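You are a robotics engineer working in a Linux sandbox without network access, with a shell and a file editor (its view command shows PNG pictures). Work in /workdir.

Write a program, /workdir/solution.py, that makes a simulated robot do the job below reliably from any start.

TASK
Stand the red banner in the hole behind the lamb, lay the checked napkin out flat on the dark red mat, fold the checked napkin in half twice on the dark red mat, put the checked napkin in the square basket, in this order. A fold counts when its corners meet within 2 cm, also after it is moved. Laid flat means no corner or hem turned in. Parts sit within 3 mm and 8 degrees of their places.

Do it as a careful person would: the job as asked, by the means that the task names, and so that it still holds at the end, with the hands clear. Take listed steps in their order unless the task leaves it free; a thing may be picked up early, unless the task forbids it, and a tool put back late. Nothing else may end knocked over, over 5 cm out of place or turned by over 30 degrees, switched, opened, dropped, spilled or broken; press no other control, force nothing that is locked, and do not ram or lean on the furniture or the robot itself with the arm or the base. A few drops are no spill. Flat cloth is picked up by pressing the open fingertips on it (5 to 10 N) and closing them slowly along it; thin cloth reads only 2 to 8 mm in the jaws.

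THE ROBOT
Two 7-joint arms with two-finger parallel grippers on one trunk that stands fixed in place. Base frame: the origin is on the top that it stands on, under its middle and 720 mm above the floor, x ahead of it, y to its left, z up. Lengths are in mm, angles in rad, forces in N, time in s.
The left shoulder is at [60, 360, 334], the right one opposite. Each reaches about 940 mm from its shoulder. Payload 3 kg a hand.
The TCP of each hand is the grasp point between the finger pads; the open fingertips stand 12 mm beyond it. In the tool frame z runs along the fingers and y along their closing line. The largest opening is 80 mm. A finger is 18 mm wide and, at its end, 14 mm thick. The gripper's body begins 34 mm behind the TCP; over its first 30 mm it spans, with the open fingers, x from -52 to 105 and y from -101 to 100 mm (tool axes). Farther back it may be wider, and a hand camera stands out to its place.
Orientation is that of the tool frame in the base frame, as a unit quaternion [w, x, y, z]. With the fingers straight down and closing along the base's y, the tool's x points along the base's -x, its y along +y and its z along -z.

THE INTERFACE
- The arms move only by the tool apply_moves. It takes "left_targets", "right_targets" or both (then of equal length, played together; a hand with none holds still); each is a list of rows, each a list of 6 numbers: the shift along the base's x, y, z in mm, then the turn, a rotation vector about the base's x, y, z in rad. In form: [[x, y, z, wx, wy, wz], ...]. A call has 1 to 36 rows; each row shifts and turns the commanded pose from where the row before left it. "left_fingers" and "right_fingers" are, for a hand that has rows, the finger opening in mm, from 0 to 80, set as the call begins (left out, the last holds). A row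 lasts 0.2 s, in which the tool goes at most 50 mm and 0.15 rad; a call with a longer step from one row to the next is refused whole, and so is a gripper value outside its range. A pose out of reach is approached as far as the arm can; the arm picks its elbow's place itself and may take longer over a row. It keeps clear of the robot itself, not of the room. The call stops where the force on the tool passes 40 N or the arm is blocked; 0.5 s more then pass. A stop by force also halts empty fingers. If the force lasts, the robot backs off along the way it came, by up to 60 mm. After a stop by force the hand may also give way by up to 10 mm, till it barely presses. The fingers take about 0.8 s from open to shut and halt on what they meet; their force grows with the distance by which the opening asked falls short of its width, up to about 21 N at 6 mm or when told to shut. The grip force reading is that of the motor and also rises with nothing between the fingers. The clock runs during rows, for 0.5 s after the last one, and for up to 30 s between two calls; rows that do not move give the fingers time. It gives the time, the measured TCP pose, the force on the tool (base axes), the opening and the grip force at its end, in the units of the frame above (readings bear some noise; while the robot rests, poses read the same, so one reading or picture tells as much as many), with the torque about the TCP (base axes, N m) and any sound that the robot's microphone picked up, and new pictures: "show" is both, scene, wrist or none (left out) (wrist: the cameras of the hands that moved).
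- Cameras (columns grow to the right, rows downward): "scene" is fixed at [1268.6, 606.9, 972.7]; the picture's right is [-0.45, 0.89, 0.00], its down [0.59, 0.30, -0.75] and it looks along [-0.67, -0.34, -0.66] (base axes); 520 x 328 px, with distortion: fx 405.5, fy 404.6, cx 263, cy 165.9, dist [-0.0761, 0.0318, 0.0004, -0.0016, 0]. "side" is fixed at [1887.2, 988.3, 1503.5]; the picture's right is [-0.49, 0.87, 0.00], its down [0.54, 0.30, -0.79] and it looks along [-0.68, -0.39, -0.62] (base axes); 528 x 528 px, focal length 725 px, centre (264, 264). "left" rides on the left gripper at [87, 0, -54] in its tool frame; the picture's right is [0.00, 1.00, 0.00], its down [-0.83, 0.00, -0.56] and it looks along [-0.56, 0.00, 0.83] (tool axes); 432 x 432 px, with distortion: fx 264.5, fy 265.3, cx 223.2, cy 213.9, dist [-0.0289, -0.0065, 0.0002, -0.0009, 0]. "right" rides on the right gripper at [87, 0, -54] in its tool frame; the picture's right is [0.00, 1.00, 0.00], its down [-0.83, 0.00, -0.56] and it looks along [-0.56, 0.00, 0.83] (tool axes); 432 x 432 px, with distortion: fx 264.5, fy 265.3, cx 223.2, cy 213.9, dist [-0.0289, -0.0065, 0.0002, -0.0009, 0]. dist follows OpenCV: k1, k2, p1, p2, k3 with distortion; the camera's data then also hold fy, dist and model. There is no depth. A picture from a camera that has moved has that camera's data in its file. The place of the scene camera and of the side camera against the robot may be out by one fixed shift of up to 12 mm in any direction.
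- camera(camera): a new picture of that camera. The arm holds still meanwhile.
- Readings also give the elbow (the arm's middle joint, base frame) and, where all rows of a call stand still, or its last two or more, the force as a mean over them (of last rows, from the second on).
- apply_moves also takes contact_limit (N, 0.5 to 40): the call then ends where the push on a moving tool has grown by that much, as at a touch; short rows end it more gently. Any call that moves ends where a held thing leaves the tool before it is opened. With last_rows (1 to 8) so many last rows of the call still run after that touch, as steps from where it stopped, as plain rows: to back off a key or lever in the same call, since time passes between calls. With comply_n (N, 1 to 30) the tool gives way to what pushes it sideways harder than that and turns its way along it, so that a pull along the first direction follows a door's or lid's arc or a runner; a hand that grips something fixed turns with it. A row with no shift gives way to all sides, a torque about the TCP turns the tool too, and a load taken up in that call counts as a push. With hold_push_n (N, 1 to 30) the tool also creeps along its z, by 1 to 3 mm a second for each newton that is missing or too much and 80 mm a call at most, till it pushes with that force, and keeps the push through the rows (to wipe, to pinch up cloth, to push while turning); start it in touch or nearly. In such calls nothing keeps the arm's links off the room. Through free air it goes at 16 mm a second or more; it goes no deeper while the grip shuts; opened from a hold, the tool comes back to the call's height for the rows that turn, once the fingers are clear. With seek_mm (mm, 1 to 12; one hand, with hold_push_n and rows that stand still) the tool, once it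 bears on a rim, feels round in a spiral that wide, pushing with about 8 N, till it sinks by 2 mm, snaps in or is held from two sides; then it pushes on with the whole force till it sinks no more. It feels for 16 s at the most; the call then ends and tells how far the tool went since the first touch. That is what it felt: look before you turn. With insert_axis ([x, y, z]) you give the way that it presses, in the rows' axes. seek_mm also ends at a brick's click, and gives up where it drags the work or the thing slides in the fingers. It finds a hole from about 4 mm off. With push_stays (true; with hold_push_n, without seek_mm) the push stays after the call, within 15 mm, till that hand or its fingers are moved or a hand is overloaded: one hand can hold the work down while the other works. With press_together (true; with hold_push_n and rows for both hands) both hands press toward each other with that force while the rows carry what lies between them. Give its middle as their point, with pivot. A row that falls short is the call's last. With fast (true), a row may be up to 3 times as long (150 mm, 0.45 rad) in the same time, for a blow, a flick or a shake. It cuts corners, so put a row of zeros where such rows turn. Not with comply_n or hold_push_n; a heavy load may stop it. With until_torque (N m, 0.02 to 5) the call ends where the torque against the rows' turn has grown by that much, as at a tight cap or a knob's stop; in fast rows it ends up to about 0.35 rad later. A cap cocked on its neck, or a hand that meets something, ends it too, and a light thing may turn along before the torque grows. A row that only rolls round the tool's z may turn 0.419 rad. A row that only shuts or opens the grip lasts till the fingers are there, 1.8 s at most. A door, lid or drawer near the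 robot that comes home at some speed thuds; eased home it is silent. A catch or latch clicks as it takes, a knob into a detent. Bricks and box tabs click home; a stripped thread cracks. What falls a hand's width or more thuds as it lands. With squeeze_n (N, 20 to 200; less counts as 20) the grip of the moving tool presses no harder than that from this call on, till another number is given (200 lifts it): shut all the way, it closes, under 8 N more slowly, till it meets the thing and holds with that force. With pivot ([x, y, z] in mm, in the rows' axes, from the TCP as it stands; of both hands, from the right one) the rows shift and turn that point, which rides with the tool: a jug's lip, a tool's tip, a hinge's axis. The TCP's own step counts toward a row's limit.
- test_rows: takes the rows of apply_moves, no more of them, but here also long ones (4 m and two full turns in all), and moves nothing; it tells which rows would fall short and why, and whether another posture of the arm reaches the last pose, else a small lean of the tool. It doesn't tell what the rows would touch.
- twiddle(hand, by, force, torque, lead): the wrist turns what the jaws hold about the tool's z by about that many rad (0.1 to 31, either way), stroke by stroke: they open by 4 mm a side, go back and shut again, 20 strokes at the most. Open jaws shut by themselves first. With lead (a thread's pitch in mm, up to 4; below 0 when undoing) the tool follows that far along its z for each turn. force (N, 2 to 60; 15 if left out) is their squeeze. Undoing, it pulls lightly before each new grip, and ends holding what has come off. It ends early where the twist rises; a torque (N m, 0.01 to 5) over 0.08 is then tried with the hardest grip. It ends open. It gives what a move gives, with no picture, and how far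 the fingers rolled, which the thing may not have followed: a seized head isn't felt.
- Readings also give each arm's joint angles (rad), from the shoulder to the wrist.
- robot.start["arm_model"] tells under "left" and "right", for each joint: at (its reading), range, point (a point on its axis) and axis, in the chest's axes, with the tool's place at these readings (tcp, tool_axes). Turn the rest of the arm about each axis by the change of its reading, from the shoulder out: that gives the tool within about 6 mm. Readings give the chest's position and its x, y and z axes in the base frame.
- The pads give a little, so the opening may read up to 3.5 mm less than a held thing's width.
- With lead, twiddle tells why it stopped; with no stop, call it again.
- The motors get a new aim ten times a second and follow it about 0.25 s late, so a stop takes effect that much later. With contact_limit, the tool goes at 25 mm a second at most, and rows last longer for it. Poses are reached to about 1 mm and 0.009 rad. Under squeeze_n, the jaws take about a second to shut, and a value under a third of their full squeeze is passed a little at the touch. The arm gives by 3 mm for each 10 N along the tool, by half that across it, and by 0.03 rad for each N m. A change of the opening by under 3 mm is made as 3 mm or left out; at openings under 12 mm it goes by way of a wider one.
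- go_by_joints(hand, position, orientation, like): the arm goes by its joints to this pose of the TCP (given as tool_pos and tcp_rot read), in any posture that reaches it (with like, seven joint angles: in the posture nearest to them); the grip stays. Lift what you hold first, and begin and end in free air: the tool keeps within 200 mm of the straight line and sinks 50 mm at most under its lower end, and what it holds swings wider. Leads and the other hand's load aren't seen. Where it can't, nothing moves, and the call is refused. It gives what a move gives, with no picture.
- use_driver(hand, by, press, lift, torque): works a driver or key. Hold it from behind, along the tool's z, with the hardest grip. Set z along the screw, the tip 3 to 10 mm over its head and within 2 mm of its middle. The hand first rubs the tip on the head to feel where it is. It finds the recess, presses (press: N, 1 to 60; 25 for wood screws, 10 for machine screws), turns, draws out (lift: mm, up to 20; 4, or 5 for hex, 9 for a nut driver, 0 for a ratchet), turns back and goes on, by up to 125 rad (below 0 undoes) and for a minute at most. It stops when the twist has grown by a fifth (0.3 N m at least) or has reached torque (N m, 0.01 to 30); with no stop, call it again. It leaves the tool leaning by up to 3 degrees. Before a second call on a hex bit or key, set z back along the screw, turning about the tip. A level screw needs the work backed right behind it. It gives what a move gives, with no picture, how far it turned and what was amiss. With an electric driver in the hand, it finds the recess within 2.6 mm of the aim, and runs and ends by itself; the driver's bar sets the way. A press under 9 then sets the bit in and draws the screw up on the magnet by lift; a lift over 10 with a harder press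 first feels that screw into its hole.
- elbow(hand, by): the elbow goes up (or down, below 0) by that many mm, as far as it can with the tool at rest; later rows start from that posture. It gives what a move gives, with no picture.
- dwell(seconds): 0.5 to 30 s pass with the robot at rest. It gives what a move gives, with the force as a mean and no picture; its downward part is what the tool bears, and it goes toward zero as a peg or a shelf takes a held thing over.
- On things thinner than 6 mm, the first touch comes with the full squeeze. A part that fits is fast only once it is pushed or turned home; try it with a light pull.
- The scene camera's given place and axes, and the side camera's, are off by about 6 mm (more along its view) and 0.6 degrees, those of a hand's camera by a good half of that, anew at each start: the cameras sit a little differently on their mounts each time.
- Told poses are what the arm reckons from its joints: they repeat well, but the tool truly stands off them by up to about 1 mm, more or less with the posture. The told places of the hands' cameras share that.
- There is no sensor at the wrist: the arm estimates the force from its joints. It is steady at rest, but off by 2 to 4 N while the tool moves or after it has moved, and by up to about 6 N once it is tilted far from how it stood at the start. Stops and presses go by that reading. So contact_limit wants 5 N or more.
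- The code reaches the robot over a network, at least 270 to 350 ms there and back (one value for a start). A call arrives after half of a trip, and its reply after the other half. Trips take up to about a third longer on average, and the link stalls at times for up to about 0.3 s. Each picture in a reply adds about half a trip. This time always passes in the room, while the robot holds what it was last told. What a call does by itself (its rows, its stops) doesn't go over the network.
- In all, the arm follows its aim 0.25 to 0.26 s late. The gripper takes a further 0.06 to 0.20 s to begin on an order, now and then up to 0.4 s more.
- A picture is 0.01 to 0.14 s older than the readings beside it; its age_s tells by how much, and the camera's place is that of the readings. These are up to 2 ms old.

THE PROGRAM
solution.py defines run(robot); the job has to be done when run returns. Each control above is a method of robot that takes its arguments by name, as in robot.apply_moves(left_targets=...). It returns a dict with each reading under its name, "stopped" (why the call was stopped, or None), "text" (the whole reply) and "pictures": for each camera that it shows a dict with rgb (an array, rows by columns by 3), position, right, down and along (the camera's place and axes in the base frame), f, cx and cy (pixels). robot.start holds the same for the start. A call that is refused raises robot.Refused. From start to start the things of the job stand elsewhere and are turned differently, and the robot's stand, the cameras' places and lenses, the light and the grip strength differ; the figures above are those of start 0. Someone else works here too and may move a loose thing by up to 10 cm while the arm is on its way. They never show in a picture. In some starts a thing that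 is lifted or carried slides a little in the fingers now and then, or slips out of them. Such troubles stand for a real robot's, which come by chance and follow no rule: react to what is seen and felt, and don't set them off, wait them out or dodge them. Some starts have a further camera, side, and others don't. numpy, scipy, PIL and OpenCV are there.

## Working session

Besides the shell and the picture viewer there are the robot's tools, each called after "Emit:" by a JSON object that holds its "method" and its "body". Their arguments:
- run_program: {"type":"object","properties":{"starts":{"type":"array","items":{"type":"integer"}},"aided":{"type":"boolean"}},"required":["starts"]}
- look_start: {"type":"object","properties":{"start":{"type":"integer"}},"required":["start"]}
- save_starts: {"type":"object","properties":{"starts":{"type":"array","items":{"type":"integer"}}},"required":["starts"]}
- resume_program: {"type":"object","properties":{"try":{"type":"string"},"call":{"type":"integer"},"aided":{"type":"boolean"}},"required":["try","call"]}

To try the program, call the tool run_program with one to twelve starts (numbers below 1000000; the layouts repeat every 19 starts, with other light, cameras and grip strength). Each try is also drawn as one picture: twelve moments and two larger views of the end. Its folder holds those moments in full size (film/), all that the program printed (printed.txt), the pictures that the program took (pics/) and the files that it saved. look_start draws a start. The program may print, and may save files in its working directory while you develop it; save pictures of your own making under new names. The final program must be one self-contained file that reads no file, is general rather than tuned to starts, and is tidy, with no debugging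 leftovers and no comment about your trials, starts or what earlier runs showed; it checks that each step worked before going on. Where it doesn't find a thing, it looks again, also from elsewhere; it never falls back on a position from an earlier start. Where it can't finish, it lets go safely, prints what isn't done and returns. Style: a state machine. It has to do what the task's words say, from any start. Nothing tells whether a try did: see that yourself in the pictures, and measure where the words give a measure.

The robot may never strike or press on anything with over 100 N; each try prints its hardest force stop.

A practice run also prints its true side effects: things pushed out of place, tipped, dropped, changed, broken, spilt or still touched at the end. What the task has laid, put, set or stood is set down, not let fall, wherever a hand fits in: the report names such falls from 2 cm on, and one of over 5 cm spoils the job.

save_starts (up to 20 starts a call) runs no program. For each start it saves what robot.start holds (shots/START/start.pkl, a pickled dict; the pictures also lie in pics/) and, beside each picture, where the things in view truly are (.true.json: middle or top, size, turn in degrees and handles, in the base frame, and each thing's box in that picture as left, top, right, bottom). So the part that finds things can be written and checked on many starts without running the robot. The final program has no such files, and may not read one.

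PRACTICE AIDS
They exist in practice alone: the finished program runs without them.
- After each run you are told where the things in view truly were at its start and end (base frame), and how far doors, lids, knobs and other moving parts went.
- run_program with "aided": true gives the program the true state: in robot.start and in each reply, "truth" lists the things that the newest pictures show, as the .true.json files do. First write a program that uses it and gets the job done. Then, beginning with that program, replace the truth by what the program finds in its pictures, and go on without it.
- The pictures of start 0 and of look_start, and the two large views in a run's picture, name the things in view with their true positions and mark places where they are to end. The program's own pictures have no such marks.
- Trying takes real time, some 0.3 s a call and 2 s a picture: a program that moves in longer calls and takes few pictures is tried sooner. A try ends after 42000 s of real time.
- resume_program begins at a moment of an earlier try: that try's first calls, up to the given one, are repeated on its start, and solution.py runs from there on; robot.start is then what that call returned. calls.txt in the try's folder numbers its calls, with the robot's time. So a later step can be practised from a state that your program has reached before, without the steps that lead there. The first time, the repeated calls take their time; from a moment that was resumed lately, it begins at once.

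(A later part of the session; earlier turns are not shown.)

Emit:
{"method": "run_program", "body": {"starts": [259,260,261,262,263,264,265,266,267,268], "aided": true}}

```text
start 259: the program ran to its end; ended at 488 s after 153 calls; force stops 0; side effects: none; picture: runs/161_start259/film.png
truly, at the start (base frame, mm): plaster lamb middle [257.0, 237.0, 40.0], turned 166.0 degrees; easter banner middle [459.0, 201.0, 73.0], turned -88.0 degrees; checked napkin middle [599.0, 322.0, 11.0], its own corners [[504.0, 440.0, 1.0], [507.0, 224.0, 1.0], [690.0, 192.0, 1.0], [683.0, 427.0, 1.0]], 48% lying open; dark red mat top [417.0, -155.0, 4.0], turned -90.0 degrees; square basket top [361.0, 413.0, 5.0], turned -90.0 degrees; dark red mat middle [417.0, -155.0, 2.0], turned -90.0 degrees; square basket middle [361.0, 413.0, 15.0], turned -90.0 degrees; white egg middle [546.0, 742.0, 71.0], turned 0.0 degrees; banner block middle [457.0, 228.0, 12.0], turned -87.0 degrees; dye bowl middle [290.0, 750.0, 80.0], turned 0.0 degrees; white egg middle [494.0, 794.0, 71.0], turned 0.0 degrees; boiled egg tray middle [520.0, 820.0, 50.0], turned 90.0 degrees; white egg middle [546.0, 846.0, 71.0], turned 0.0 degrees
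truly, at the end (base frame, mm): plaster lamb middle [256.0, 237.0, 40.0], turned 166.0 degrees; easter banner middle [324.0, 215.0, 71.0], turned -27.0 degrees; checked napkin middle [354.0, 403.0, 10.0], its own corners [[269.0, 333.0, 6.0], [284.0, 354.0, 24.0], [294.0, 339.0, 21.0], [282.0, 337.0, 7.0]], 26% lying open; dark red mat top [417.0, -155.0, 4.0], turned -90.0 degrees; square basket top [362.0, 409.0, 5.0], turned -90.0 degrees; square basket middle [362.0, 409.0, 15.0], turned -90.0 degrees; banner block middle [459.0, 228.0, 12.0], turned -89.0 degrees; small t-shirt middle [369.0, -584.0, 52.0], its own corners (two of the hem, then the upper outer ends) [[479.0, -559.0, 55.0], [476.0, -634.0, 49.0], [397.0, -651.0, 51.0], [400.0, -521.0, 52.0]], the middle of its top edge [480.0, -582.0, 51.0], 29% lying open; folded t-shirt middle [376.0, -582.0, 31.0], turned -89.0 degrees; folded t-shirt middle [387.0, -589.0, 10.0], turned -91.0 degrees; white egg middle [546.0, 742.0, 71.0], turned 0.0 degrees; dye bowl middle [290.0, 750.0, 80.0], turned 0.0 degrees; white egg middle [494.0, 794.0, 71.0], turned 0.0 degrees
find plan [0.48] fetc [0.74] spre [1.00] smoo [1.00] -4,-2= fold [0.51/11,13] fold [0.28/25(-3,-13,1)(-11,-22,3)(-1,-21,12)] e24/24=0.28/25 nip_ [0.26/13] brin [0.26/13] g0.0= p3.0= g0.0= g2.7= draw Ul Ur [0.27/30(-5,-18,-2)(-10,-27,2)(18,-23,6)] e28/28=0.27/30 nip_ [0.26/32] retu [0.26/31(4,-13,1)(6,-25,15)(21,-15,18)] t=488 real 844

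start 260: the program ran to its end; ended at 510 s after 171 calls; force stops 0; side effects: napkin basket was pushed out of place; picture: runs/161_start260/film.png
truly, at the start (base frame, mm): plaster lamb middle [285.0, 226.0, 40.0], turned -171.0 degrees; easter banner middle [445.0, 206.0, 73.0], turned -69.0 degrees; checked napkin middle [599.0, 322.0, 11.0], its own corners [[504.0, 440.0, 1.0], [507.0, 224.0, 1.0], [690.0, 192.0, 1.0], [683.0, 427.0, 1.0]], 48% lying open; dark red mat top [447.0, -157.0, 4.0], turned -90.0 degrees; square basket top [361.0, 413.0, 5.0], turned -90.0 degrees; banner block middle [435.0, 232.0, 12.0], turned -69.0 degrees; square basket middle [361.0, 413.0, 15.0], turned -90.0 degrees; white egg middle [546.0, 742.0, 71.0], turned 0.0 degrees; dark red mat middle [447.0, -157.0, 2.0], turned -90.0 degrees; dye bowl middle [290.0, 750.0, 80.0], turned 0.0 degrees; white egg middle [494.0, 794.0, 71.0], turned 0.0 degrees
truly, at the end (base frame, mm): plaster lamb middle [285.0, 227.0, 40.0], turned -170.0 degrees; easter banner middle [354.0, 224.0, 71.0], turned -22.0 degrees; checked napkin middle [472.0, -125.0, 9.0], its own corners [[374.0, -100.0, 13.0], [383.0, -101.0, 17.0], [376.0, -115.0, 12.0], [373.0, -112.0, 6.0]], 26% lying open; dark red mat top [447.0, -157.0, 4.0], turned -90.0 degrees; square basket top [658.0, 17.0, 9.0], turned -146.0 degrees; dark red mat middle [447.0, -157.0, 2.0], turned -90.0 degrees; square basket middle [658.0, 17.0, 19.0], turned -146.0 degrees; small t-shirt middle [369.0, -584.0, 52.0], its own corners (two of the hem, then the upper outer ends) [[479.0, -559.0, 55.0], [476.0, -634.0, 49.0], [397.0, -651.0, 51.0], [400.0, -521.0, 52.0]], the middle of its top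 edge [480.0, -582.0, 51.0], 29% lying open; folded t-shirt middle [376.0, -582.0, 31.0], turned -89.0 degrees; folded t-shirt middle [387.0, -589.0, 10.0], turned -91.0 degrees; banner block middle [435.0, 231.0, 12.0], turned -69.0 degrees
draw_into_basket: the left hand holds no cloth
draw_into_basket: the left hand holds no cloth
find plan [0.48] fetc [0.75] spre [1.00] smoo [1.00] -3,0= fold [0.51/10,13] fold Ur [0.27/24(-8,-12,0)(-14,-20,1)(-4,-19,12)] e24/24=0.27/24 nip_ [0.26/14] brin [0.26/14] g0.0= p1.2= g0.0= g0.0= p2.4= draw [0.26/18(-9,-8,-7)(-9,-12,-1)(6,-7,4)] brin [0.26/18] g0.0= p0.0= draw [0.26/18(-9,-8,-7)(-9,-12,-1)(6,-7,4)] t=510 real 833

start 261: the program ran to its end; ended at 495 s after 157 calls; force stops 0; side effects: none; picture: runs/161_start261/film.png
truly, at the start (base frame, mm): plaster lamb middle [251.0, 217.0, 40.0], turned -159.0 degrees; easter banner middle [406.0, 202.0, 73.0], turned -100.0 degrees; checked napkin middle [599.0, 322.0, 11.0], its own corners [[504.0, 440.0, 1.0], [507.0, 224.0, 1.0], [690.0, 192.0, 1.0], [683.0, 427.0, 1.0]], 48% lying open; dark red mat top [420.0, -154.0, 4.0], turned -91.0 degrees; square basket top [361.0, 413.0, 5.0], turned -90.0 degrees; banner block middle [411.0, 229.0, 12.0], turned -100.0 degrees; dark red mat middle [420.0, -154.0, 2.0], turned -91.0 degrees; square basket middle [361.0, 413.0, 15.0], turned -90.0 degrees; dye bowl middle [290.0, 750.0, 80.0], turned 0.0 degrees; white egg middle [546.0, 742.0, 71.0], turned 0.0 degrees; white egg middle [494.0, 794.0, 71.0], turned 0.0 degrees; boiled egg tray middle [520.0, 820.0, 50.0], turned 90.0 degrees
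truly, at the end (base frame, mm): plaster lamb middle [251.0, 217.0, 40.0], turned -159.0 degrees; easter banner middle [315.0, 217.0, 71.0], turned -36.0 degrees; checked napkin middle [360.0, 406.0, 9.0], its own corners [[277.0, 359.0, 26.0], [286.0, 346.0, 12.0], [288.0, 352.0, 14.0], [280.0, 353.0, 18.0]], 27% lying open; dark red mat top [420.0, -154.0, 4.0], turned -91.0 degrees; square basket top [362.0, 413.0, 5.0], turned -90.0 degrees; square basket middle [362.0, 413.0, 15.0], turned -90.0 degrees; banner block middle [410.0, 229.0, 12.0], turned -99.0 degrees; small t-shirt middle [369.0, -584.0, 52.0], its own corners (two of the hem, then the upper outer ends) [[479.0, -559.0, 55.0], [476.0, -634.0, 49.0], [397.0, -651.0, 51.0], [400.0, -521.0, 52.0]], the middle of its top edge [480.0, -582.0, 51.0], 29% lying open; folded t-shirt middle [376.0, -582.0, 31.0], turned -89.0 degrees; folded t-shirt middle [387.0, -589.0, 10.0], turned -91.0 degrees; dye bowl middle [290.0, 750.0, 80.0], turned 0.0 degrees; white egg middle [494.0, 794.0, 71.0], turned 0.0 degrees
find plan [0.48] fetc [0.75] spre [1.00] smoo [1.00] -4,1= fold [0.52/10,11] fold Ur [0.29/33(-8,-10,0)(-18,-27,3)(-12,-23,9)] e33/33=0.29/33 nip_ [0.27/17] brin [0.27/17] g2.7= g4.5= draw Ul [0.28/21(-1,-8,-2)(-5,-21,-1)(-5,-18,6)] e21/0=0.28/21 nip_ [0.28/29] e31/31=0.28/29 nip_ [0.27/22] e9/9=0.27/22 nip_ [0.27/21] retu [0.27/21(-6,-3,-8)(-7,-11,-12)(-13,-9,-14)] t=494 real 868

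start 262: the program ran to its end; ended at 568 s after 176 calls; force stops 0; side effects: none; picture: runs/161_start262/film.png
truly, at the start (base frame, mm): plaster lamb middle [286.0, 211.0, 40.0], turned -159.0 degrees; easter banner middle [460.0, 209.0, 73.0], turned -105.0 degrees; checked napkin middle [599.0, 322.0, 11.0], its own corners [[504.0, 440.0, 1.0], [507.0, 224.0, 1.0], [690.0, 192.0, 1.0], [683.0, 427.0, 1.0]], 48% lying open; dark red mat top [432.0, -155.0, 4.0], turned -90.0 degrees; square basket top [361.0, 413.0, 5.0], turned -90.0 degrees; dark red mat middle [432.0, -155.0, 2.0], turned -90.0 degrees; square basket middle [361.0, 413.0, 15.0], turned -90.0 degrees; banner block middle [467.0, 235.0, 12.0], turned -105.0 degrees; white egg middle [546.0, 742.0, 71.0], turned 0.0 degrees; white egg middle [494.0, 794.0, 71.0], turned 0.0 degrees; dye bowl middle [290.0, 750.0, 80.0], turned 0.0 degrees; boiled egg tray middle [520.0, 820.0, 50.0], turned 90.0 degrees; white egg middle [546.0, 846.0, 71.0], turned 0.0 degrees
truly, at the end (base frame, mm): plaster lamb middle [286.0, 211.0, 40.0], turned -159.0 degrees; easter banner middle [352.0, 217.0, 71.0], turned -23.0 degrees; checked napkin middle [361.0, 406.0, 9.0], its own corners [[283.0, 343.0, 17.0], [295.0, 333.0, 10.0], [296.0, 339.0, 10.0], [288.0, 340.0, 10.0]], 27% lying open; dark red mat top [432.0, -155.0, 4.0], turned -90.0 degrees; square basket top [363.0, 413.0, 5.0], turned -90.0 degrees; square basket middle [363.0, 413.0, 15.0], turned -90.0 degrees; banner block middle [467.0, 235.0, 12.0], turned -105.0 degrees; small t-shirt middle [369.0, -584.0, 52.0], its own corners (two of the hem, then the upper outer ends) [[479.0, -559.0, 55.0], [476.0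, -634.0, 49.0], [397.0, -651.0, 51.0], [400.0, -521.0, 52.0]], the middle of its top edge [480.0, -582.0, 51.0], 29% lying open; folded t-shirt middle [376.0, -582.0, 31.0], turned -89.0 degrees; folded t-shirt middle [387.0, -589.0, 10.0], turned -91.0 degrees; white egg middle [546.0, 742.0, 71.0], turned 0.0 degrees; dye bowl middle [290.0, 750.0, 80.0], turned 0.0 degrees; white egg middle [494.0, 794.0, 71.0], turned 0.0 degrees; boiled egg tray middle [520.0, 820.0, 50.0], turned 90.0 degrees
bring_basket: stopped in row 16 (left hand): the held thing left the tool
bring_basket: stopped in row 14 (left hand): the held thing left the tool
find plan [0.48] fetc [0.74] spre [1.00] smoo [1.00] -4,-0= fold [0.53/8,11] fold Ur [0.27/21(-6,-8,0)(-13,-17,1)(-7,-16,3)] e21/21=0.27/21 nip_ [0.26/8] brin [0.26/8] brin [0.26/8] brin [0.26/8] g2.5= g6.3= draw Ul [0.28/19(-1,-4,-1)(-4,-18,-2)(-5,-18,1)] e20/20=0.28/19 nip_ [0.27/16] e11/11=0.27/16 nip_ [0.27/17] e10/10=0.27/17 nip_ [0.27/17] retu [0.27/17(-3,-5,-7)(-4,-13,-7)(-10,-12,-7)] t=567 real 928

start 263: the program ran to its end; ended at 467 s after 144 calls; force stops 0; side effects: none; picture: runs/161_start263/film.png
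truly, at the start (base frame, mm): plaster lamb middle [229.0, 228.0, 40.0], turned -163.0 degrees; easter banner middle [341.0, 224.0, 73.0], turned -95.0 degrees; checked napkin middle [599.0, 322.0, 11.0], its own corners [[504.0, 440.0, 1.0], [507.0, 224.0, 1.0], [690.0, 192.0, 1.0], [683.0, 427.0, 1.0]], 48% lying open; dark red mat top [404.0, -149.0, 4.0], turned -91.0 degrees; square basket top [361.0, 413.0, 5.0], turned -90.0 degrees; square basket middle [361.0, 413.0, 15.0], turned -90.0 degrees; banner block middle [343.0, 251.0, 12.0], turned -95.0 degrees; dark red mat middle [404.0, -149.0, 2.0], turned -91.0 degrees; white egg middle [546.0, 742.0, 71.0], turned 0.0 degrees
truly, at the end (base frame, mm): plaster lamb middle [228.0, 228.0, 40.0], turned -163.0 degrees; easter banner middle [294.0, 228.0, 71.0], turned -30.0 degrees; checked napkin middle [363.0, 412.0, 11.0], its own corners [[294.0, 343.0, 14.0], [299.0, 340.0, 21.0], [301.0, 336.0, 11.0], [304.0, 340.0, 7.0]], 25% lying open; dark red mat top [404.0, -149.0, 4.0], turned -91.0 degrees; square basket top [362.0, 412.0, 5.0], turned -90.0 degrees; square basket middle [362.0, 412.0, 15.0], turned -90.0 degrees; banner block middle [342.0, 251.0, 12.0], turned -94.0 degrees; small t-shirt middle [369.0, -584.0, 52.0], its own corners (two of the hem, then the upper outer ends) [[479.0, -559.0, 55.0], [476.0, -634.0, 49.0], [397.0, -651.0, 51.0], [400.0, -521.0, 52.0]], the middle of its top edge [480.0, -582.0, 51.0], 29% lying open; folded t-shirt middle [376.0, -582.0, 31.0], turned -89.0 degrees; folded t-shirt middle [387.0, -589.0, 10.0], turned -91.0 degrees; white egg middle [546.0, 742.0, 71.0], turned 0.0 degrees; dye bowl middle [290.0, 750.0, 80.0], turned 0.0 degrees; white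 egg middle [494.0, 794.0, 71.0], turned 0.0 degrees
find plan [0.48] fetc [0.74] spre [1.00] smoo [1.00] -4,0= fold [0.52/11,11] fold [0.27/21(-10,-18,0)(-15,-15,0)(-7,-14,11)] e20/20=0.27/21 nip_ [0.26/16] brin [0.26/16] g4.9= g0.0= g1.6= draw Ur [0.26/15(-1,-12,-3)(-4,-12,3)(-1,-12,9)] e13/12=0.26/15 nip_ [0.26/15] retu [0.25/15(-3,-10,-7)(-7,-7,-3)(-3,-5,7)] t=467 real 818

start 264: the program ran to its end; ended at 462 s after 149 calls; force stops 0; side effects: none; picture: runs/161_start264/film.png
truly, at the start (base frame, mm): plaster lamb middle [267.0, 217.0, 40.0], turned -179.0 degrees; easter banner middle [392.0, 206.0, 73.0], turned -73.0 degrees; checked napkin middle [599.0, 322.0, 11.0], its own corners [[504.0, 440.0, 1.0], [507.0, 224.0, 1.0], [690.0, 192.0, 1.0], [683.0, 427.0, 1.0]], 48% lying open; dark red mat top [424.0, -152.0, 4.0], turned -92.0 degrees; square basket top [361.0, 413.0, 5.0], turned -90.0 degrees; square basket middle [361.0, 413.0, 15.0], turned -90.0 degrees; dark red mat middle [424.0, -152.0, 2.0], turned -92.0 degrees; dye bowl middle [290.0, 750.0, 80.0], turned 0.0 degrees; banner block middle [383.0, 232.0, 12.0], turned -73.0 degrees; white egg middle [546.0, 742.0, 71.0], turned 0.0 degrees; white egg middle [494.0, 794.0, 71.0], turned 0.0 degrees
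truly, at the end (base frame, mm): plaster lamb middle [267.0, 217.0, 40.0], turned -179.0 degrees; easter banner middle [336.0, 206.0, 71.0], turned -25.0 degrees; checked napkin middle [354.0, 414.0, 9.0], its own corners [[274.0, 351.0, 16.0], [282.0, 351.0, 13.0], [282.0, 351.0, 9.0], [281.0, 351.0, 8.0]], 26% lying open; dark red mat top [424.0, -152.0, 4.0], turned -92.0 degrees; square basket top [362.0, 414.0, 5.0], turned -90.0 degrees; square basket middle [362.0, 414.0, 15.0], turned -90.0 degrees; banner block middle [383.0, 231.0, 12.0], turned -73.0 degrees; small t-shirt middle [369.0, -584.0, 52.0], its own corners (two of the hem, then the upper outer ends) [[479.0, -559.0, 55.0], [476.0, -634.0, 49.0], [397.0, -651.0, 51.0], [400.0, -521.0, 52.0]], the middle of its top edge [480.0, -582.0, 51.0], 29% lying open; folded t-shirt middle [376.0, -582.0, 31.0], turned -89.0 degrees; folded t-shirt middle [387.0, -589.0, 10.0], turned -91.0 degrees; boiled egg tray middle [520.0, 820.0, 50.0], turned 90.0 degrees
find plan [0.48] fetc [0.74] spre [0.99] smoo [1.00] -4,-0= fold [0.53/4,11] fold [0.29/27(-7,-11,0)(-16,-23,1)(-11,-22,2)] e27/27=0.29/27 nip_ [0.27/15] brin [0.27/15] g2.6= g0.8= g2.1= draw Ul Ur [0.26/19(-2,-11,-5)(-5,-18,-5)(-4,-18,-4)] e18/0=0.26/19 nip_ [0.26/10] retu Ul [0.26/11(0,-7,-8)(0,-8,-7)(0,-8,-3)] t=462 real 800

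start 265: the program ran to its end; ended at 515 s after 162 calls; force stops 0; side effects: none; picture: runs/161_start265/film.png
truly, at the start (base frame, mm): plaster lamb middle [271.0, 226.0, 40.0], turned 153.0 degrees; easter banner middle [408.0, 218.0, 73.0], turned -81.0 degrees; checked napkin middle [599.0, 322.0, 11.0], its own corners [[504.0, 440.0, 1.0], [507.0, 224.0, 1.0], [690.0, 192.0, 1.0], [683.0, 427.0, 1.0]], 48% lying open; dark red mat top [406.0, -148.0, 4.0], turned -91.0 degrees; square basket top [361.0, 413.0, 5.0], turned -90.0 degrees; square basket middle [361.0, 413.0, 15.0], turned -90.0 degrees; dye bowl middle [290.0, 750.0, 80.0], turned 0.0 degrees; white egg middle [546.0, 742.0, 71.0], turned 0.0 degrees; white egg middle [494.0, 794.0, 71.0], turned 0.0 degrees; banner block middle [404.0, 245.0, 12.0], turned -81.0 degrees; boiled egg tray middle [520.0, 820.0, 50.0], turned 90.0 degrees; dark red mat middle [406.0, -148.0, 2.0], turned -91.0 degrees; white egg middle [546.0, 846.0, 71.0], turned 0.0 degrees; white egg middle [494.0, 898.0, 71.0], turned 0.0 degrees; dye bowl middle [290.0, 920.0, 80.0], turned 0.0 degrees
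truly, at the end (base frame, mm): plaster lamb middle [271.0, 226.0, 40.0], turned 153.0 degrees; easter banner middle [333.0, 191.0, 71.0], turned -32.0 degrees; checked napkin middle [348.0, 414.0, 10.0], its own corners [[263.0, 358.0, 14.0], [273.0, 353.0, 16.0], [276.0, 352.0, 12.0], [275.0, 353.0, 13.0]], 26% lying open; dark red mat top [406.0, -148.0, 4.0], turned -91.0 degrees; square basket top [360.0, 413.0, 5.0], turned -90.0 degrees; square basket middle [360.0, 413.0, 15.0], turned -90.0 degrees; banner block middle [404.0, 245.0, 12.0], turned -81.0 degrees; small t-shirt middle [369.0, -584.0, 52.0], its own corners (two of the hem, then the upper outer ends) [[479.0, -559.0, 55.0], [476.0, -634.0, 49.0], [397.0, -651.0, 51.0], [400.0, -521.0, 52.0]], the middle of its top edge [480.0, -582.0, 51.0], 29% lying open; folded t-shirt middle [376.0, -582.0, 31.0], turned -89.0 degrees; folded t-shirt middle [387.0, -589.0, 10.0], turned -91.0 degrees; white egg middle [546.0, 742.0, 71.0], turned 0.0 degrees; dye bowl middle [290.0, 750.0, 80.0], turned 0.0 degrees; white egg middle [494.0, 794.0, 71.0], turned 0.0 degrees
find plan [0.48] fetc [0.75] spre [1.00] smoo [1.00] -4,0= fold [0.52/2,10] fold [0.27/34(-13,-16,0)(-23,-25,2)(-17,-20,3)] e34/34=0.27/34 nip_ [0.26/15] brin [0.26/15] g5.0= g0.0= g2.4= draw Ul Ur [0.27/20(-1,-13,-4)(-4,-19,-4)(-4,-18,0)] e21/0=0.27/20 nip_ [0.27/22] e22/22=0.27/22 nip_ [0.27/17] e14/14=0.27/17 nip_ [0.26/15] retu [0.26/14(-5,-12,-1)(-6,-13,-2)(-5,-10,2)] t=514 real 884

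start 266: the program ran to its end; ended at 473 s after 154 calls; force stops 0; side effects: none; picture: runs/161_start266/film.png
truly, at the start (base frame, mm): plaster lamb middle [226.0, 230.0, 40.0], turned 152.0 degrees; easter banner middle [435.0, 214.0, 73.0], turned -84.0 degrees; checked napkin middle [599.0, 322.0, 11.0], its own corners [[504.0, 440.0, 1.0], [507.0, 224.0, 1.0], [690.0, 192.0, 1.0], [683.0, 427.0, 1.0]], 48% lying open; dark red mat top [447.0, -151.0, 4.0], turned -90.0 degrees; square basket top [361.0, 413.0, 5.0], turned -90.0 degrees; square basket middle [361.0, 413.0, 15.0], turned -90.0 degrees; dark red mat middle [447.0, -151.0, 2.0], turned -90.0 degrees; banner block middle [432.0, 241.0, 12.0], turned -84.0 degrees; white egg middle [546.0, 742.0, 71.0], turned 0.0 degrees
truly, at the end (base frame, mm): plaster lamb middle [226.0, 230.0, 40.0], turned 152.0 degrees; easter banner middle [288.0, 193.0, 71.0], turned -37.0 degrees; checked napkin middle [351.0, 414.0, 9.0], its own corners [[281.0, 339.0, 6.0], [282.0, 351.0, 9.0], [290.0, 339.0, 7.0], [287.0, 339.0, 6.0]], 26% lying open; dark red mat top [447.0, -151.0, 4.0], turned -90.0 degrees; square basket top [360.0, 411.0, 5.0], turned -90.0 degrees; square basket middle [360.0, 411.0, 15.0], turned -90.0 degrees; banner block middle [431.0, 241.0, 12.0], turned -84.0 degrees; small t-shirt middle [369.0, -584.0, 52.0], its own corners (two of the hem, then the upper outer ends) [[479.0, -559.0, 55.0], [476.0, -634.0, 49.0], [397.0, -651.0, 51.0], [400.0, -521.0, 52.0]], the middle of its top edge [480.0, -582.0, 51.0], 29% lying open; folded t-shirt middle [376.0, -582.0, 31.0], turned -89.0 degrees; folded t-shirt middle [387.0, -589.0, 10.0], turned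 -91.0 degrees; dye bowl middle [290.0, 750.0, 80.0], turned 0.0 degrees; dark red mat middle [447.0, -151.0, 2.0], turned -90.0 degrees
find plan [0.48] fetc [0.75] spre [1.00] smoo [1.00] -4,0= fold [0.52/5,11] fold [0.29/26(-6,-9,0)(-13,-22,1)(-9,-21,3)] e26/26=0.29/26 nip_ [0.27/24] brin [0.27/24] g0.0= p5.1= g0.0= g1.8= draw Ul Ur [0.26/24(2,-9,1)(-2,-16,1)(20,-11,6)] e10/0=0.26/24 nip_ [0.27/14] retu Ul [0.26/15(0,-6,0)(0,-9,1)(12,-1,3)] t=472 real 807

start 267: the program ran to its end; ended at 450 s after 138 calls; force stops 0; side effects: none; picture: runs/161_start267/film.png
truly, at the start (base frame, mm): plaster lamb middle [292.0, 217.0, 40.0], turned 162.0 degrees; easter banner middle [437.0, 200.0, 73.0], turned -83.0 degrees; checked napkin middle [599.0, 322.0, 11.0], its own corners [[504.0, 440.0, 1.0], [507.0, 224.0, 1.0], [690.0, 192.0, 1.0], [683.0, 427.0, 1.0]], 48% lying open; dark red mat top [414.0, -150.0, 4.0], turned -90.0 degrees; square basket top [361.0, 413.0, 5.0], turned -90.0 degrees; square basket middle [361.0, 413.0, 15.0], turned -90.0 degrees; dark red mat middle [414.0, -150.0, 2.0], turned -90.0 degrees; banner block middle [433.0, 227.0, 12.0], turned -83.0 degrees; white egg middle [546.0, 742.0, 71.0], turned 0.0 degrees; white egg middle [494.0, 794.0, 71.0], turned 0.0 degrees; dye bowl middle [290.0, 750.0, 80.0], turned 0.0 degrees; boiled egg tray middle [520.0, 820.0, 50.0], turned 90.0 degrees; white egg middle [546.0, 846.0, 71.0], turned 0.0 degrees
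truly, at the end (base frame, mm): plaster lamb middle [292.0, 216.0, 40.0], turned 162.0 degrees; easter banner middle [358.0, 189.0, 71.0], turned -31.0 degrees; checked napkin middle [372.0, 419.0, 9.0], its own corners [[312.0, 340.0, 9.0], [306.0, 340.0, 10.0], [310.0, 339.0, 12.0], [324.0, 342.0, 6.0]], 27% lying open; dark red mat top [414.0, -150.0, 4.0], turned -90.0 degrees; square basket top [359.0, 412.0, 5.0], turned -90.0 degrees; square basket middle [359.0, 412.0, 15.0], turned -90.0 degrees; banner block middle [433.0, 227.0, 12.0], turned -83.0 degrees; small t-shirt middle [369.0, -584.0, 52.0], its own corners (two of the hem, then the upper outer ends) [[479.0, -559.0, 55.0], [476.0, -634.0, 49.0], [397.0, -651.0, 51.0], [400.0, -521.0, 52.0]], the middle of its top edge [480.0, -582.0, 51.0], 29% lying open; folded t-shirt middle [376.0, -582.0, 31.0], turned -89.0 degrees; folded t-shirt middle [387.0, -589.0, 10.0], turned -91.0 degrees; white egg middle [546.0, 742.0, 71.0], turned 0.0 degrees; dye bowl middle [290.0, 750.0, 80.0], turned 0.0 degrees; white egg middle [494.0, 794.0, 71.0], turned 0.0 degrees
find plan [0.48] fetc [0.74] spre [0.99] smoo [1.00] -3,0= fold [0.52/6,9] fold Ur [0.27/17(-6,-16,0)(-9,-9,0)(-3,-7,2)] e13/12=0.27/17 nip_ [0.27/15] brin [0.27/15] g2.2= g7.0= draw [0.26/16(2,-11,-3)(-1,1,1)(-1,4,2)] e4/0=0.26/16 nip_ [0.27/18] retu [0.27/19(2,-12,-3)(-1,2,3)(0,6,1)] t=450 real 792

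start 268: the program ran to its end; ended at 455 s after 147 calls; force stops 0; side effects: none; picture: runs/161_start268/film.png
truly, at the start (base frame, mm): plaster lamb middle [277.0, 204.0, 40.0], turned -178.0 degrees; easter banner middle [411.0, 214.0, 73.0], turned -78.0 degrees; checked napkin middle [599.0, 322.0, 11.0], its own corners [[504.0, 440.0, 1.0], [507.0, 224.0, 1.0], [690.0, 192.0, 1.0], [683.0, 427.0, 1.0]], 48% lying open; dark red mat top [414.0, -145.0, 4.0], turned -89.0 degrees; square basket top [361.0, 413.0, 5.0], turned -90.0 degrees; square basket middle [361.0, 413.0, 15.0], turned -90.0 degrees; white egg middle [546.0, 742.0, 71.0], turned 0.0 degrees; dye bowl middle [290.0, 750.0, 80.0], turned 0.0 degrees; dark red mat middle [414.0, -145.0, 2.0], turned -89.0 degrees; white egg middle [494.0, 794.0, 71.0], turned 0.0 degrees; banner block middle [406.0, 241.0, 12.0], turned -78.0 degrees; boiled egg tray middle [520.0, 820.0, 50.0], turned 90.0 degrees
truly, at the end (base frame, mm): plaster lamb middle [276.0, 204.0, 40.0], turned -178.0 degrees; easter banner middle [345.0, 192.0, 71.0], turned -29.0 degrees; checked napkin middle [361.0, 413.0, 8.0], its own corners [[284.0, 341.0, 8.0], [283.0, 359.0, 16.0], [291.0, 345.0, 10.0], [288.0, 344.0, 9.0]], 26% lying open; dark red mat top [414.0, -145.0, 4.0], turned -89.0 degrees; square basket top [361.0, 412.0, 5.0], turned -90.0 degrees; square basket middle [361.0, 412.0, 15.0], turned -90.0 degrees; banner block middle [405.0, 241.0, 12.0], turned -78.0 degrees; small t-shirt middle [369.0, -584.0, 52.0], its own corners (two of the hem, then the upper outer ends) [[479.0, -559.0, 55.0], [476.0, -634.0, 49.0], [397.0, -651.0, 51.0], [400.0, -521.0, 52.0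]], the middle of its top edge [480.0, -582.0, 51.0], 29% lying open; folded t-shirt middle [376.0, -582.0, 31.0], turned -89.0 degrees; folded t-shirt middle [387.0, -589.0, 10.0], turned -91.0 degrees; white egg middle [546.0, 742.0, 71.0], turned 0.0 degrees; dye bowl middle [290.0, 750.0, 80.0], turned 0.0 degrees; white egg middle [494.0, 794.0, 71.0], turned 0.0 degrees
find plan [0.48] fetc [0.75] spre [0.98] smoo [1.00] -4,-1= fold [0.52/11,12] fold Ur [0.29/27(-4,-10,0)(-11,-23,2)(-6,-23,12)] e25/25=0.29/27 nip_ [0.26/10] brin [0.26/10] g0.8= p4.6= g5.5= draw Ul [0.27/22(1,-8,1)(2,-12,2)(20,-7,6)] e5/0=0.27/22 nip_ [0.26/21] retu [0.26/20(3,-4,1)(4,-7,2)(18,1,8)] t=455 real 760
```

```bash
cd /workdir; wc -l src/*.py; cat src/a_core.py
```

```text
  265 src/a_core.py
  352 src/b_vision.py
  175 src/c_cloth.py
  622 src/d_job.py
 1414 total
"""Stand the banner behind the lamb, spread the napkin, fold it twice and put it in the basket.

A state machine: each state looks, acts, checks the outcome and names the next state.
All looking is done with the left hand's camera. Lengths are in mm, angles in degrees.
"""
from collections import Counter
from contextlib import suppress
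from itertools import combinations, permutations

import cv2
import numpy as np
from scipy import ndimage
from scipy.spatial.transform import Rotation

LEFT, RIGHT = 'left', 'right'
BOTH = (LEFT, RIGHT)
UP = np.array([0.0, 0.0, 1.0])

# The robot
SHOULDER = {LEFT: np.array([60.0, 360.0]), RIGHT: np.array([60.0, -360.0])}
MIN_REACH, MAX_REACH = 300.0, 780.0       # from under the shoulder, with the fingers down
CAMERA_IN_TOOL = np.array([87.0, 0.0, -54.0])
CAMERA_TILT = 34.0                        # between the camera's view and the fingers
PADS_IN_TOOL = np.array([1.2, 0.0, 1.7])  # midway between the open pads' outlines
PADS_APART = 89.0
REST = {LEFT: np.array([520.0, 300.0, 320.0]), RIGHT: np.array([520.0, -480.0, 300.0])}
RUNWAY, RUNWAY_START = 45.0, np.array([330.0, -240.0])   # the longest line that both hands reach side by side
TRAVEL_Z = 200.0                          # the fingers clear everything on the table

# The things
MAT_SIZE, MAT_TOP = (520.0, 600.0), 4.0
BASKET_SIDE, BASKET_WALL, BASKET_RIM, BASKET_FLOOR = 220.0, 7.0, 30.0, 5.0
HOLE_RADIUS, HOLE_TOP, HOLE_DEPTH = 4.6, 22.0, 17.0
POLE_RADIUS, POLE_LENGTH = 4.0, 131.0     # from the foot to the middle of the ball
BALL_RADIUS, BALL_HEIGHT = 5.0, 138.0
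CROSS_OUT, CROSS_HEIGHT = 20.0, 111.0     # the flag's cross, out from under the ball
BLOCK_TOP, BLOCK_LEAN = 24.0, 3.5         # in its block the banner leans toward its flag
GRIP_BELOW_BALL, POLE_PITCH = 18.0, 20.0  # how the hand holds the pole
NAPKIN_SIDE, CLOTH = 300.0, 1.3
CHECKS = 20.0                             # a blue and a white stripe


class Setback(Exception):
    """A step did not work as planned; the state machine decides how to go on."""


class Slipped(Setback):
    """The robot stopped because something left the fingers."""


# ---------------------------------------------------------------- geometry

def norm(v):
    return float(np.linalg.norm(v))


def unit(v):
    return np.asarray(v, float) / max(norm(v), 1e-9)


def at(p, z):
    """The point above or below p at height z."""
    return np.array([p[0], p[1], z], float)


def heading(angle):
    return np.array([np.cos(np.radians(angle)), np.sin(np.radians(angle))])


def bearing(v):
    return float(np.degrees(np.arctan2(v[1], v[0])))


def nearest_turn(angle, near, period=360.0):
    return (angle - near + period / 2) % period - period / 2 + near


def angle_between(a, b):
    return float(np.degrees(np.arccos(np.clip(unit(a) @ unit(b), -1, 1))))


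def resample(path, step):
    """Points along a path, a step apart."""
    run = np.r_[0, np.cumsum(np.linalg.norm(np.diff(path, axis=0), axis=1))]
    return np.stack([np.interp(np.arange(0, run[-1], step), run, c) for c in path.T], 1)


def width(points):
    return max(norm(a - b) for a in points for b in points)


def turn_onto(a, b):
    """The smallest rotation that takes direction a to direction b."""
    axis = unit(np.cross(a, b))
    return Rotation.from_rotvec(axis * np.radians(angle_between(a, b))).as_matrix()


def tool(yaw=0.0, pitch=0.0, roll=0.0):
    """Fingers down and closing across the yaw's heading; pitch leans the wrist along it."""
    turn = Rotation.from_euler('ZYX', [yaw, pitch, roll], degrees=True).as_matrix()
    return turn @ np.diag([-1.0, 1.0, -1.0])


def easy_yaw(hand, place):
    """The middle of the yaws that a hand can take over a place."""
    return bearing(place[:2] - SHOULDER[hand]) + (-45 if hand == LEFT else 45)


def reach(hand, place):
    return norm(place[:2] - SHOULDER[hand])


def within_reach(hand, place, least=MIN_REACH + 20, most=np.inf):
    """The nearest place that lies between those distances from a hand's shoulder."""
    return SHOULDER[hand] + np.clip(reach(hand, place), least, most) * unit(place[:2] - SHOULDER[hand])


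def can_press(hand, place):
    """Close to its shoulder an arm does not press steadily."""
    return 460 < reach(hand, place) < MAX_REACH


# ---------------------------------------------------------------- arms

class Arms:
    """Moves the hands through absolute poses and keeps the latest readings."""

    MAX_ROWS, MAX_TURN = 36, 0.13

    def __init__(self, robot):
        self.robot = robot
        self.reply = robot.start
        self.aim = {}
        self.forget_aims(BOTH)

    def forget_aims(self, hands):
        self.aim.update({h: (self.position(h), self.rotation(h)) for h in hands})

    def position(self, hand):
        return np.array(self.reply[hand + '_tool_pos'], float)

    def rotation(self, hand):
        w, x, y, z = self.reply[hand + '_tcp_rot']
        return Rotation.from_quat([x, y, z, w]).as_matrix()

    def opening(self, hand):
        return float(self.reply[hand + '_gripper_width'])

    def force(self, hand):
        return np.array(self.reply[hand + '_wrist_force'], float)

    def send(self, rows, fingers=None, **options):
        """One call of rows for each hand; raises Setback if it ends early."""
        for hand in rows:
            options[hand + '_targets'] = [[float(x) for x in row] for row in rows[hand]]
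            if fingers is not None:
                options[hand + '_fingers'] = float(fingers)
        try:
            self.reply = self.robot.apply_moves(**options)
        except self.robot.Refused as refusal:
            self.forget_aims(rows)
            raise Setback(f'a move was refused: {refusal}') from None
        if self.reply['stopped']:
            self.forget_aims(rows)
            kind = Slipped if 'left the tool' in self.reply['stopped'] else Setback
            raise kind(self.reply['stopped'].split(';')[0])

    def follow(self, paths, step=45.0, fingers=None, picture=False, slack=12.0):
        """Lead each hand through its (position, rotation) waypoints; None keeps the last one.

        step is the length of a row: one number, or one for each waypoint.
        """
        aim = {h: self.aim[h] for h in paths}
        rows = {h: [] for h in paths}
        legs = list(zip(*paths.values()))
        for leg, length in zip(legs, np.broadcast_to(step, len(legs))):
            change = {}
            for hand, (p, r) in zip(paths, leg):
                p0, r0 = aim[hand]
                aim[hand] = (p0 if p is None else np.array(p, float), r0 if r is None else r)
                turn = Rotation.from_matrix(aim[hand][1] @ r0.T).as_rotvec()
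                change[hand] = np.r_[aim[hand][0] - p0, turn]
            need = max(max(norm(c[:3]) / length, norm(c[3:]) / self.MAX_TURN) for c in change.values())
            count = max(1, int(np.ceil(need)))
            for hand in paths:
                rows[hand] += [change[hand] / count] * count
        total = len(next(iter(rows.values())))
        for first in range(0, total, self.MAX_ROWS):
            last = first + self.MAX_ROWS
            options = {'show': 'wrist'} if picture and last >= total else {}
            self.send({h: r[first:last] for h, r in rows.items()}, None if first else fingers, **options)
        self.aim.update(aim)
        for hand, (p, r) in aim.items():
            askew = Rotation.from_matrix(r @ self.rotation(hand).T).magnitude()
            if norm(p - self.position(hand)) > slack or askew > 0.1:
                self.forget_aims(paths)
                raise Setback(f'the {hand} hand fell short of its aim')

    def go(self, hand, position=None, rotation=None, **options):
        self.follow({hand: [(position, rotation)]}, **options)

    def shift(self, shifts, **options):
        self.follow({h: [(self.aim[h][0] + d, None)] for h, d in shifts.items()}, **options)

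    def rise(self, hands, z, **options):
        """Bring those of the hands that are lower up to z."""
        low = [h for h in hands if self.aim[h][0][2] < z - 1]
        if low:
            self.follow({h: [(at(self.aim[h][0], np.clip(45, self.aim[h][0][2], z)), None),
                             (at(within_reach(h, self.aim[h][0]), z), None)] for h in low}, **options)

    def travel(self, hand, position, rotation, **options):
        """Go to a pose over the top of everything on the table, turning the way the wrist can."""
        poses = self.aim[hand], (position, rotation)
        here, there = (p if p[2] > TRAVEL_Z else at(within_reach(hand, p), TRAVEL_Z) for p, _ in poses)
        yaws = [nearest_turn(bearing(r[:, 1]) - 90, easy_yaw(hand, p)) for p, r in poses]
        midway = [((here + there) / 2, tool(np.mean(yaws)))] if np.ptp(yaws) > 150 else []
        self.follow({hand: [(here, None), *midway, (there, rotation), (position, None), (None, None)]}, **options)

    def untwist(self, hand):
        """Bring an arm that has begun to wind itself up back to its plain posture."""
        joints = self.reply[hand + '_joint angles']
        if abs(joints[2]) > 0.58 or abs(joints[6] + np.pi / 4) > 2.7:
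            with suppress(Setback):
                self.rise([hand], 300)
            plain = np.multiply(self.robot.start[hand + '_joint angles'], (0, 1, 0, 1, 0, 1, 0))
            with suppress(self.robot.Refused):
                self.reply = self.robot.go_by_joints(hand=hand, position=REST[hand].tolist(),
                                                     orientation=[0, 0, 1, 0], like=plain.tolist())
            self.forget_aims([hand])

    def set_fingers(self, hands, opening):
        self.send({h: [np.zeros(6)] for h in hands}, opening)

    def move_jaws(self, shifts, opening):
        """Bring the fingers to an opening in steps while each hand shifts, so that one fingertip can stand still."""
        now = max(self.opening(h) for h in shifts)
        steps = max(1, int(abs(opening - now) / 11.5))
        for width in np.linspace(now, opening, steps + 1)[1:]:
            with suppress(Slipped):
                self.follow({h: [(self.aim[h][0] + d / steps, None), (None, None)] for h, d in shifts.items()},
                            fingers=width)


class Ridge:
    """Both hands, back to back, with a ridge of cloth between them; turn is the bearing from left to right."""

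    def __init__(self, arms, length, turn, pitch):
        self.arms, self.length, self.turn, self.pitch = arms, length, turn, pitch

    def _follow(self, stages, **options):
        self.arms.follow({hand: [(at(middle - (self.length / 2 + 1) * heading(turn + back), z),
                                  tool(turn + back, self.pitch)) for middle, z, turn in stages]
                          for hand, back in zip(BOTH, (0, 180))}, **options)

    def lead(self, origin, facing, waypoints, **options):
        """Lead the ridge's middle through waypoints: how far from the origin toward facing, and how high."""
        self._follow([(origin + ahead * heading(facing), z, self.turn) for ahead, z in waypoints], **options)

    def swing(self, place, z, turn, **options):
        """Carry the ridge to a place and turn it on the way, keeping its length."""
        middle = np.mean([self.arms.aim[hand][0][:2] for hand in BOTH], 0)
        stages = zip(np.linspace(middle, place, 5)[1:], np.linspace(self.turn, turn, 5)[1:])
        self.turn = turn
        self._follow([(point, z, turn) for point, turn in stages] + [(place, z, turn)] * 4, **options)
```

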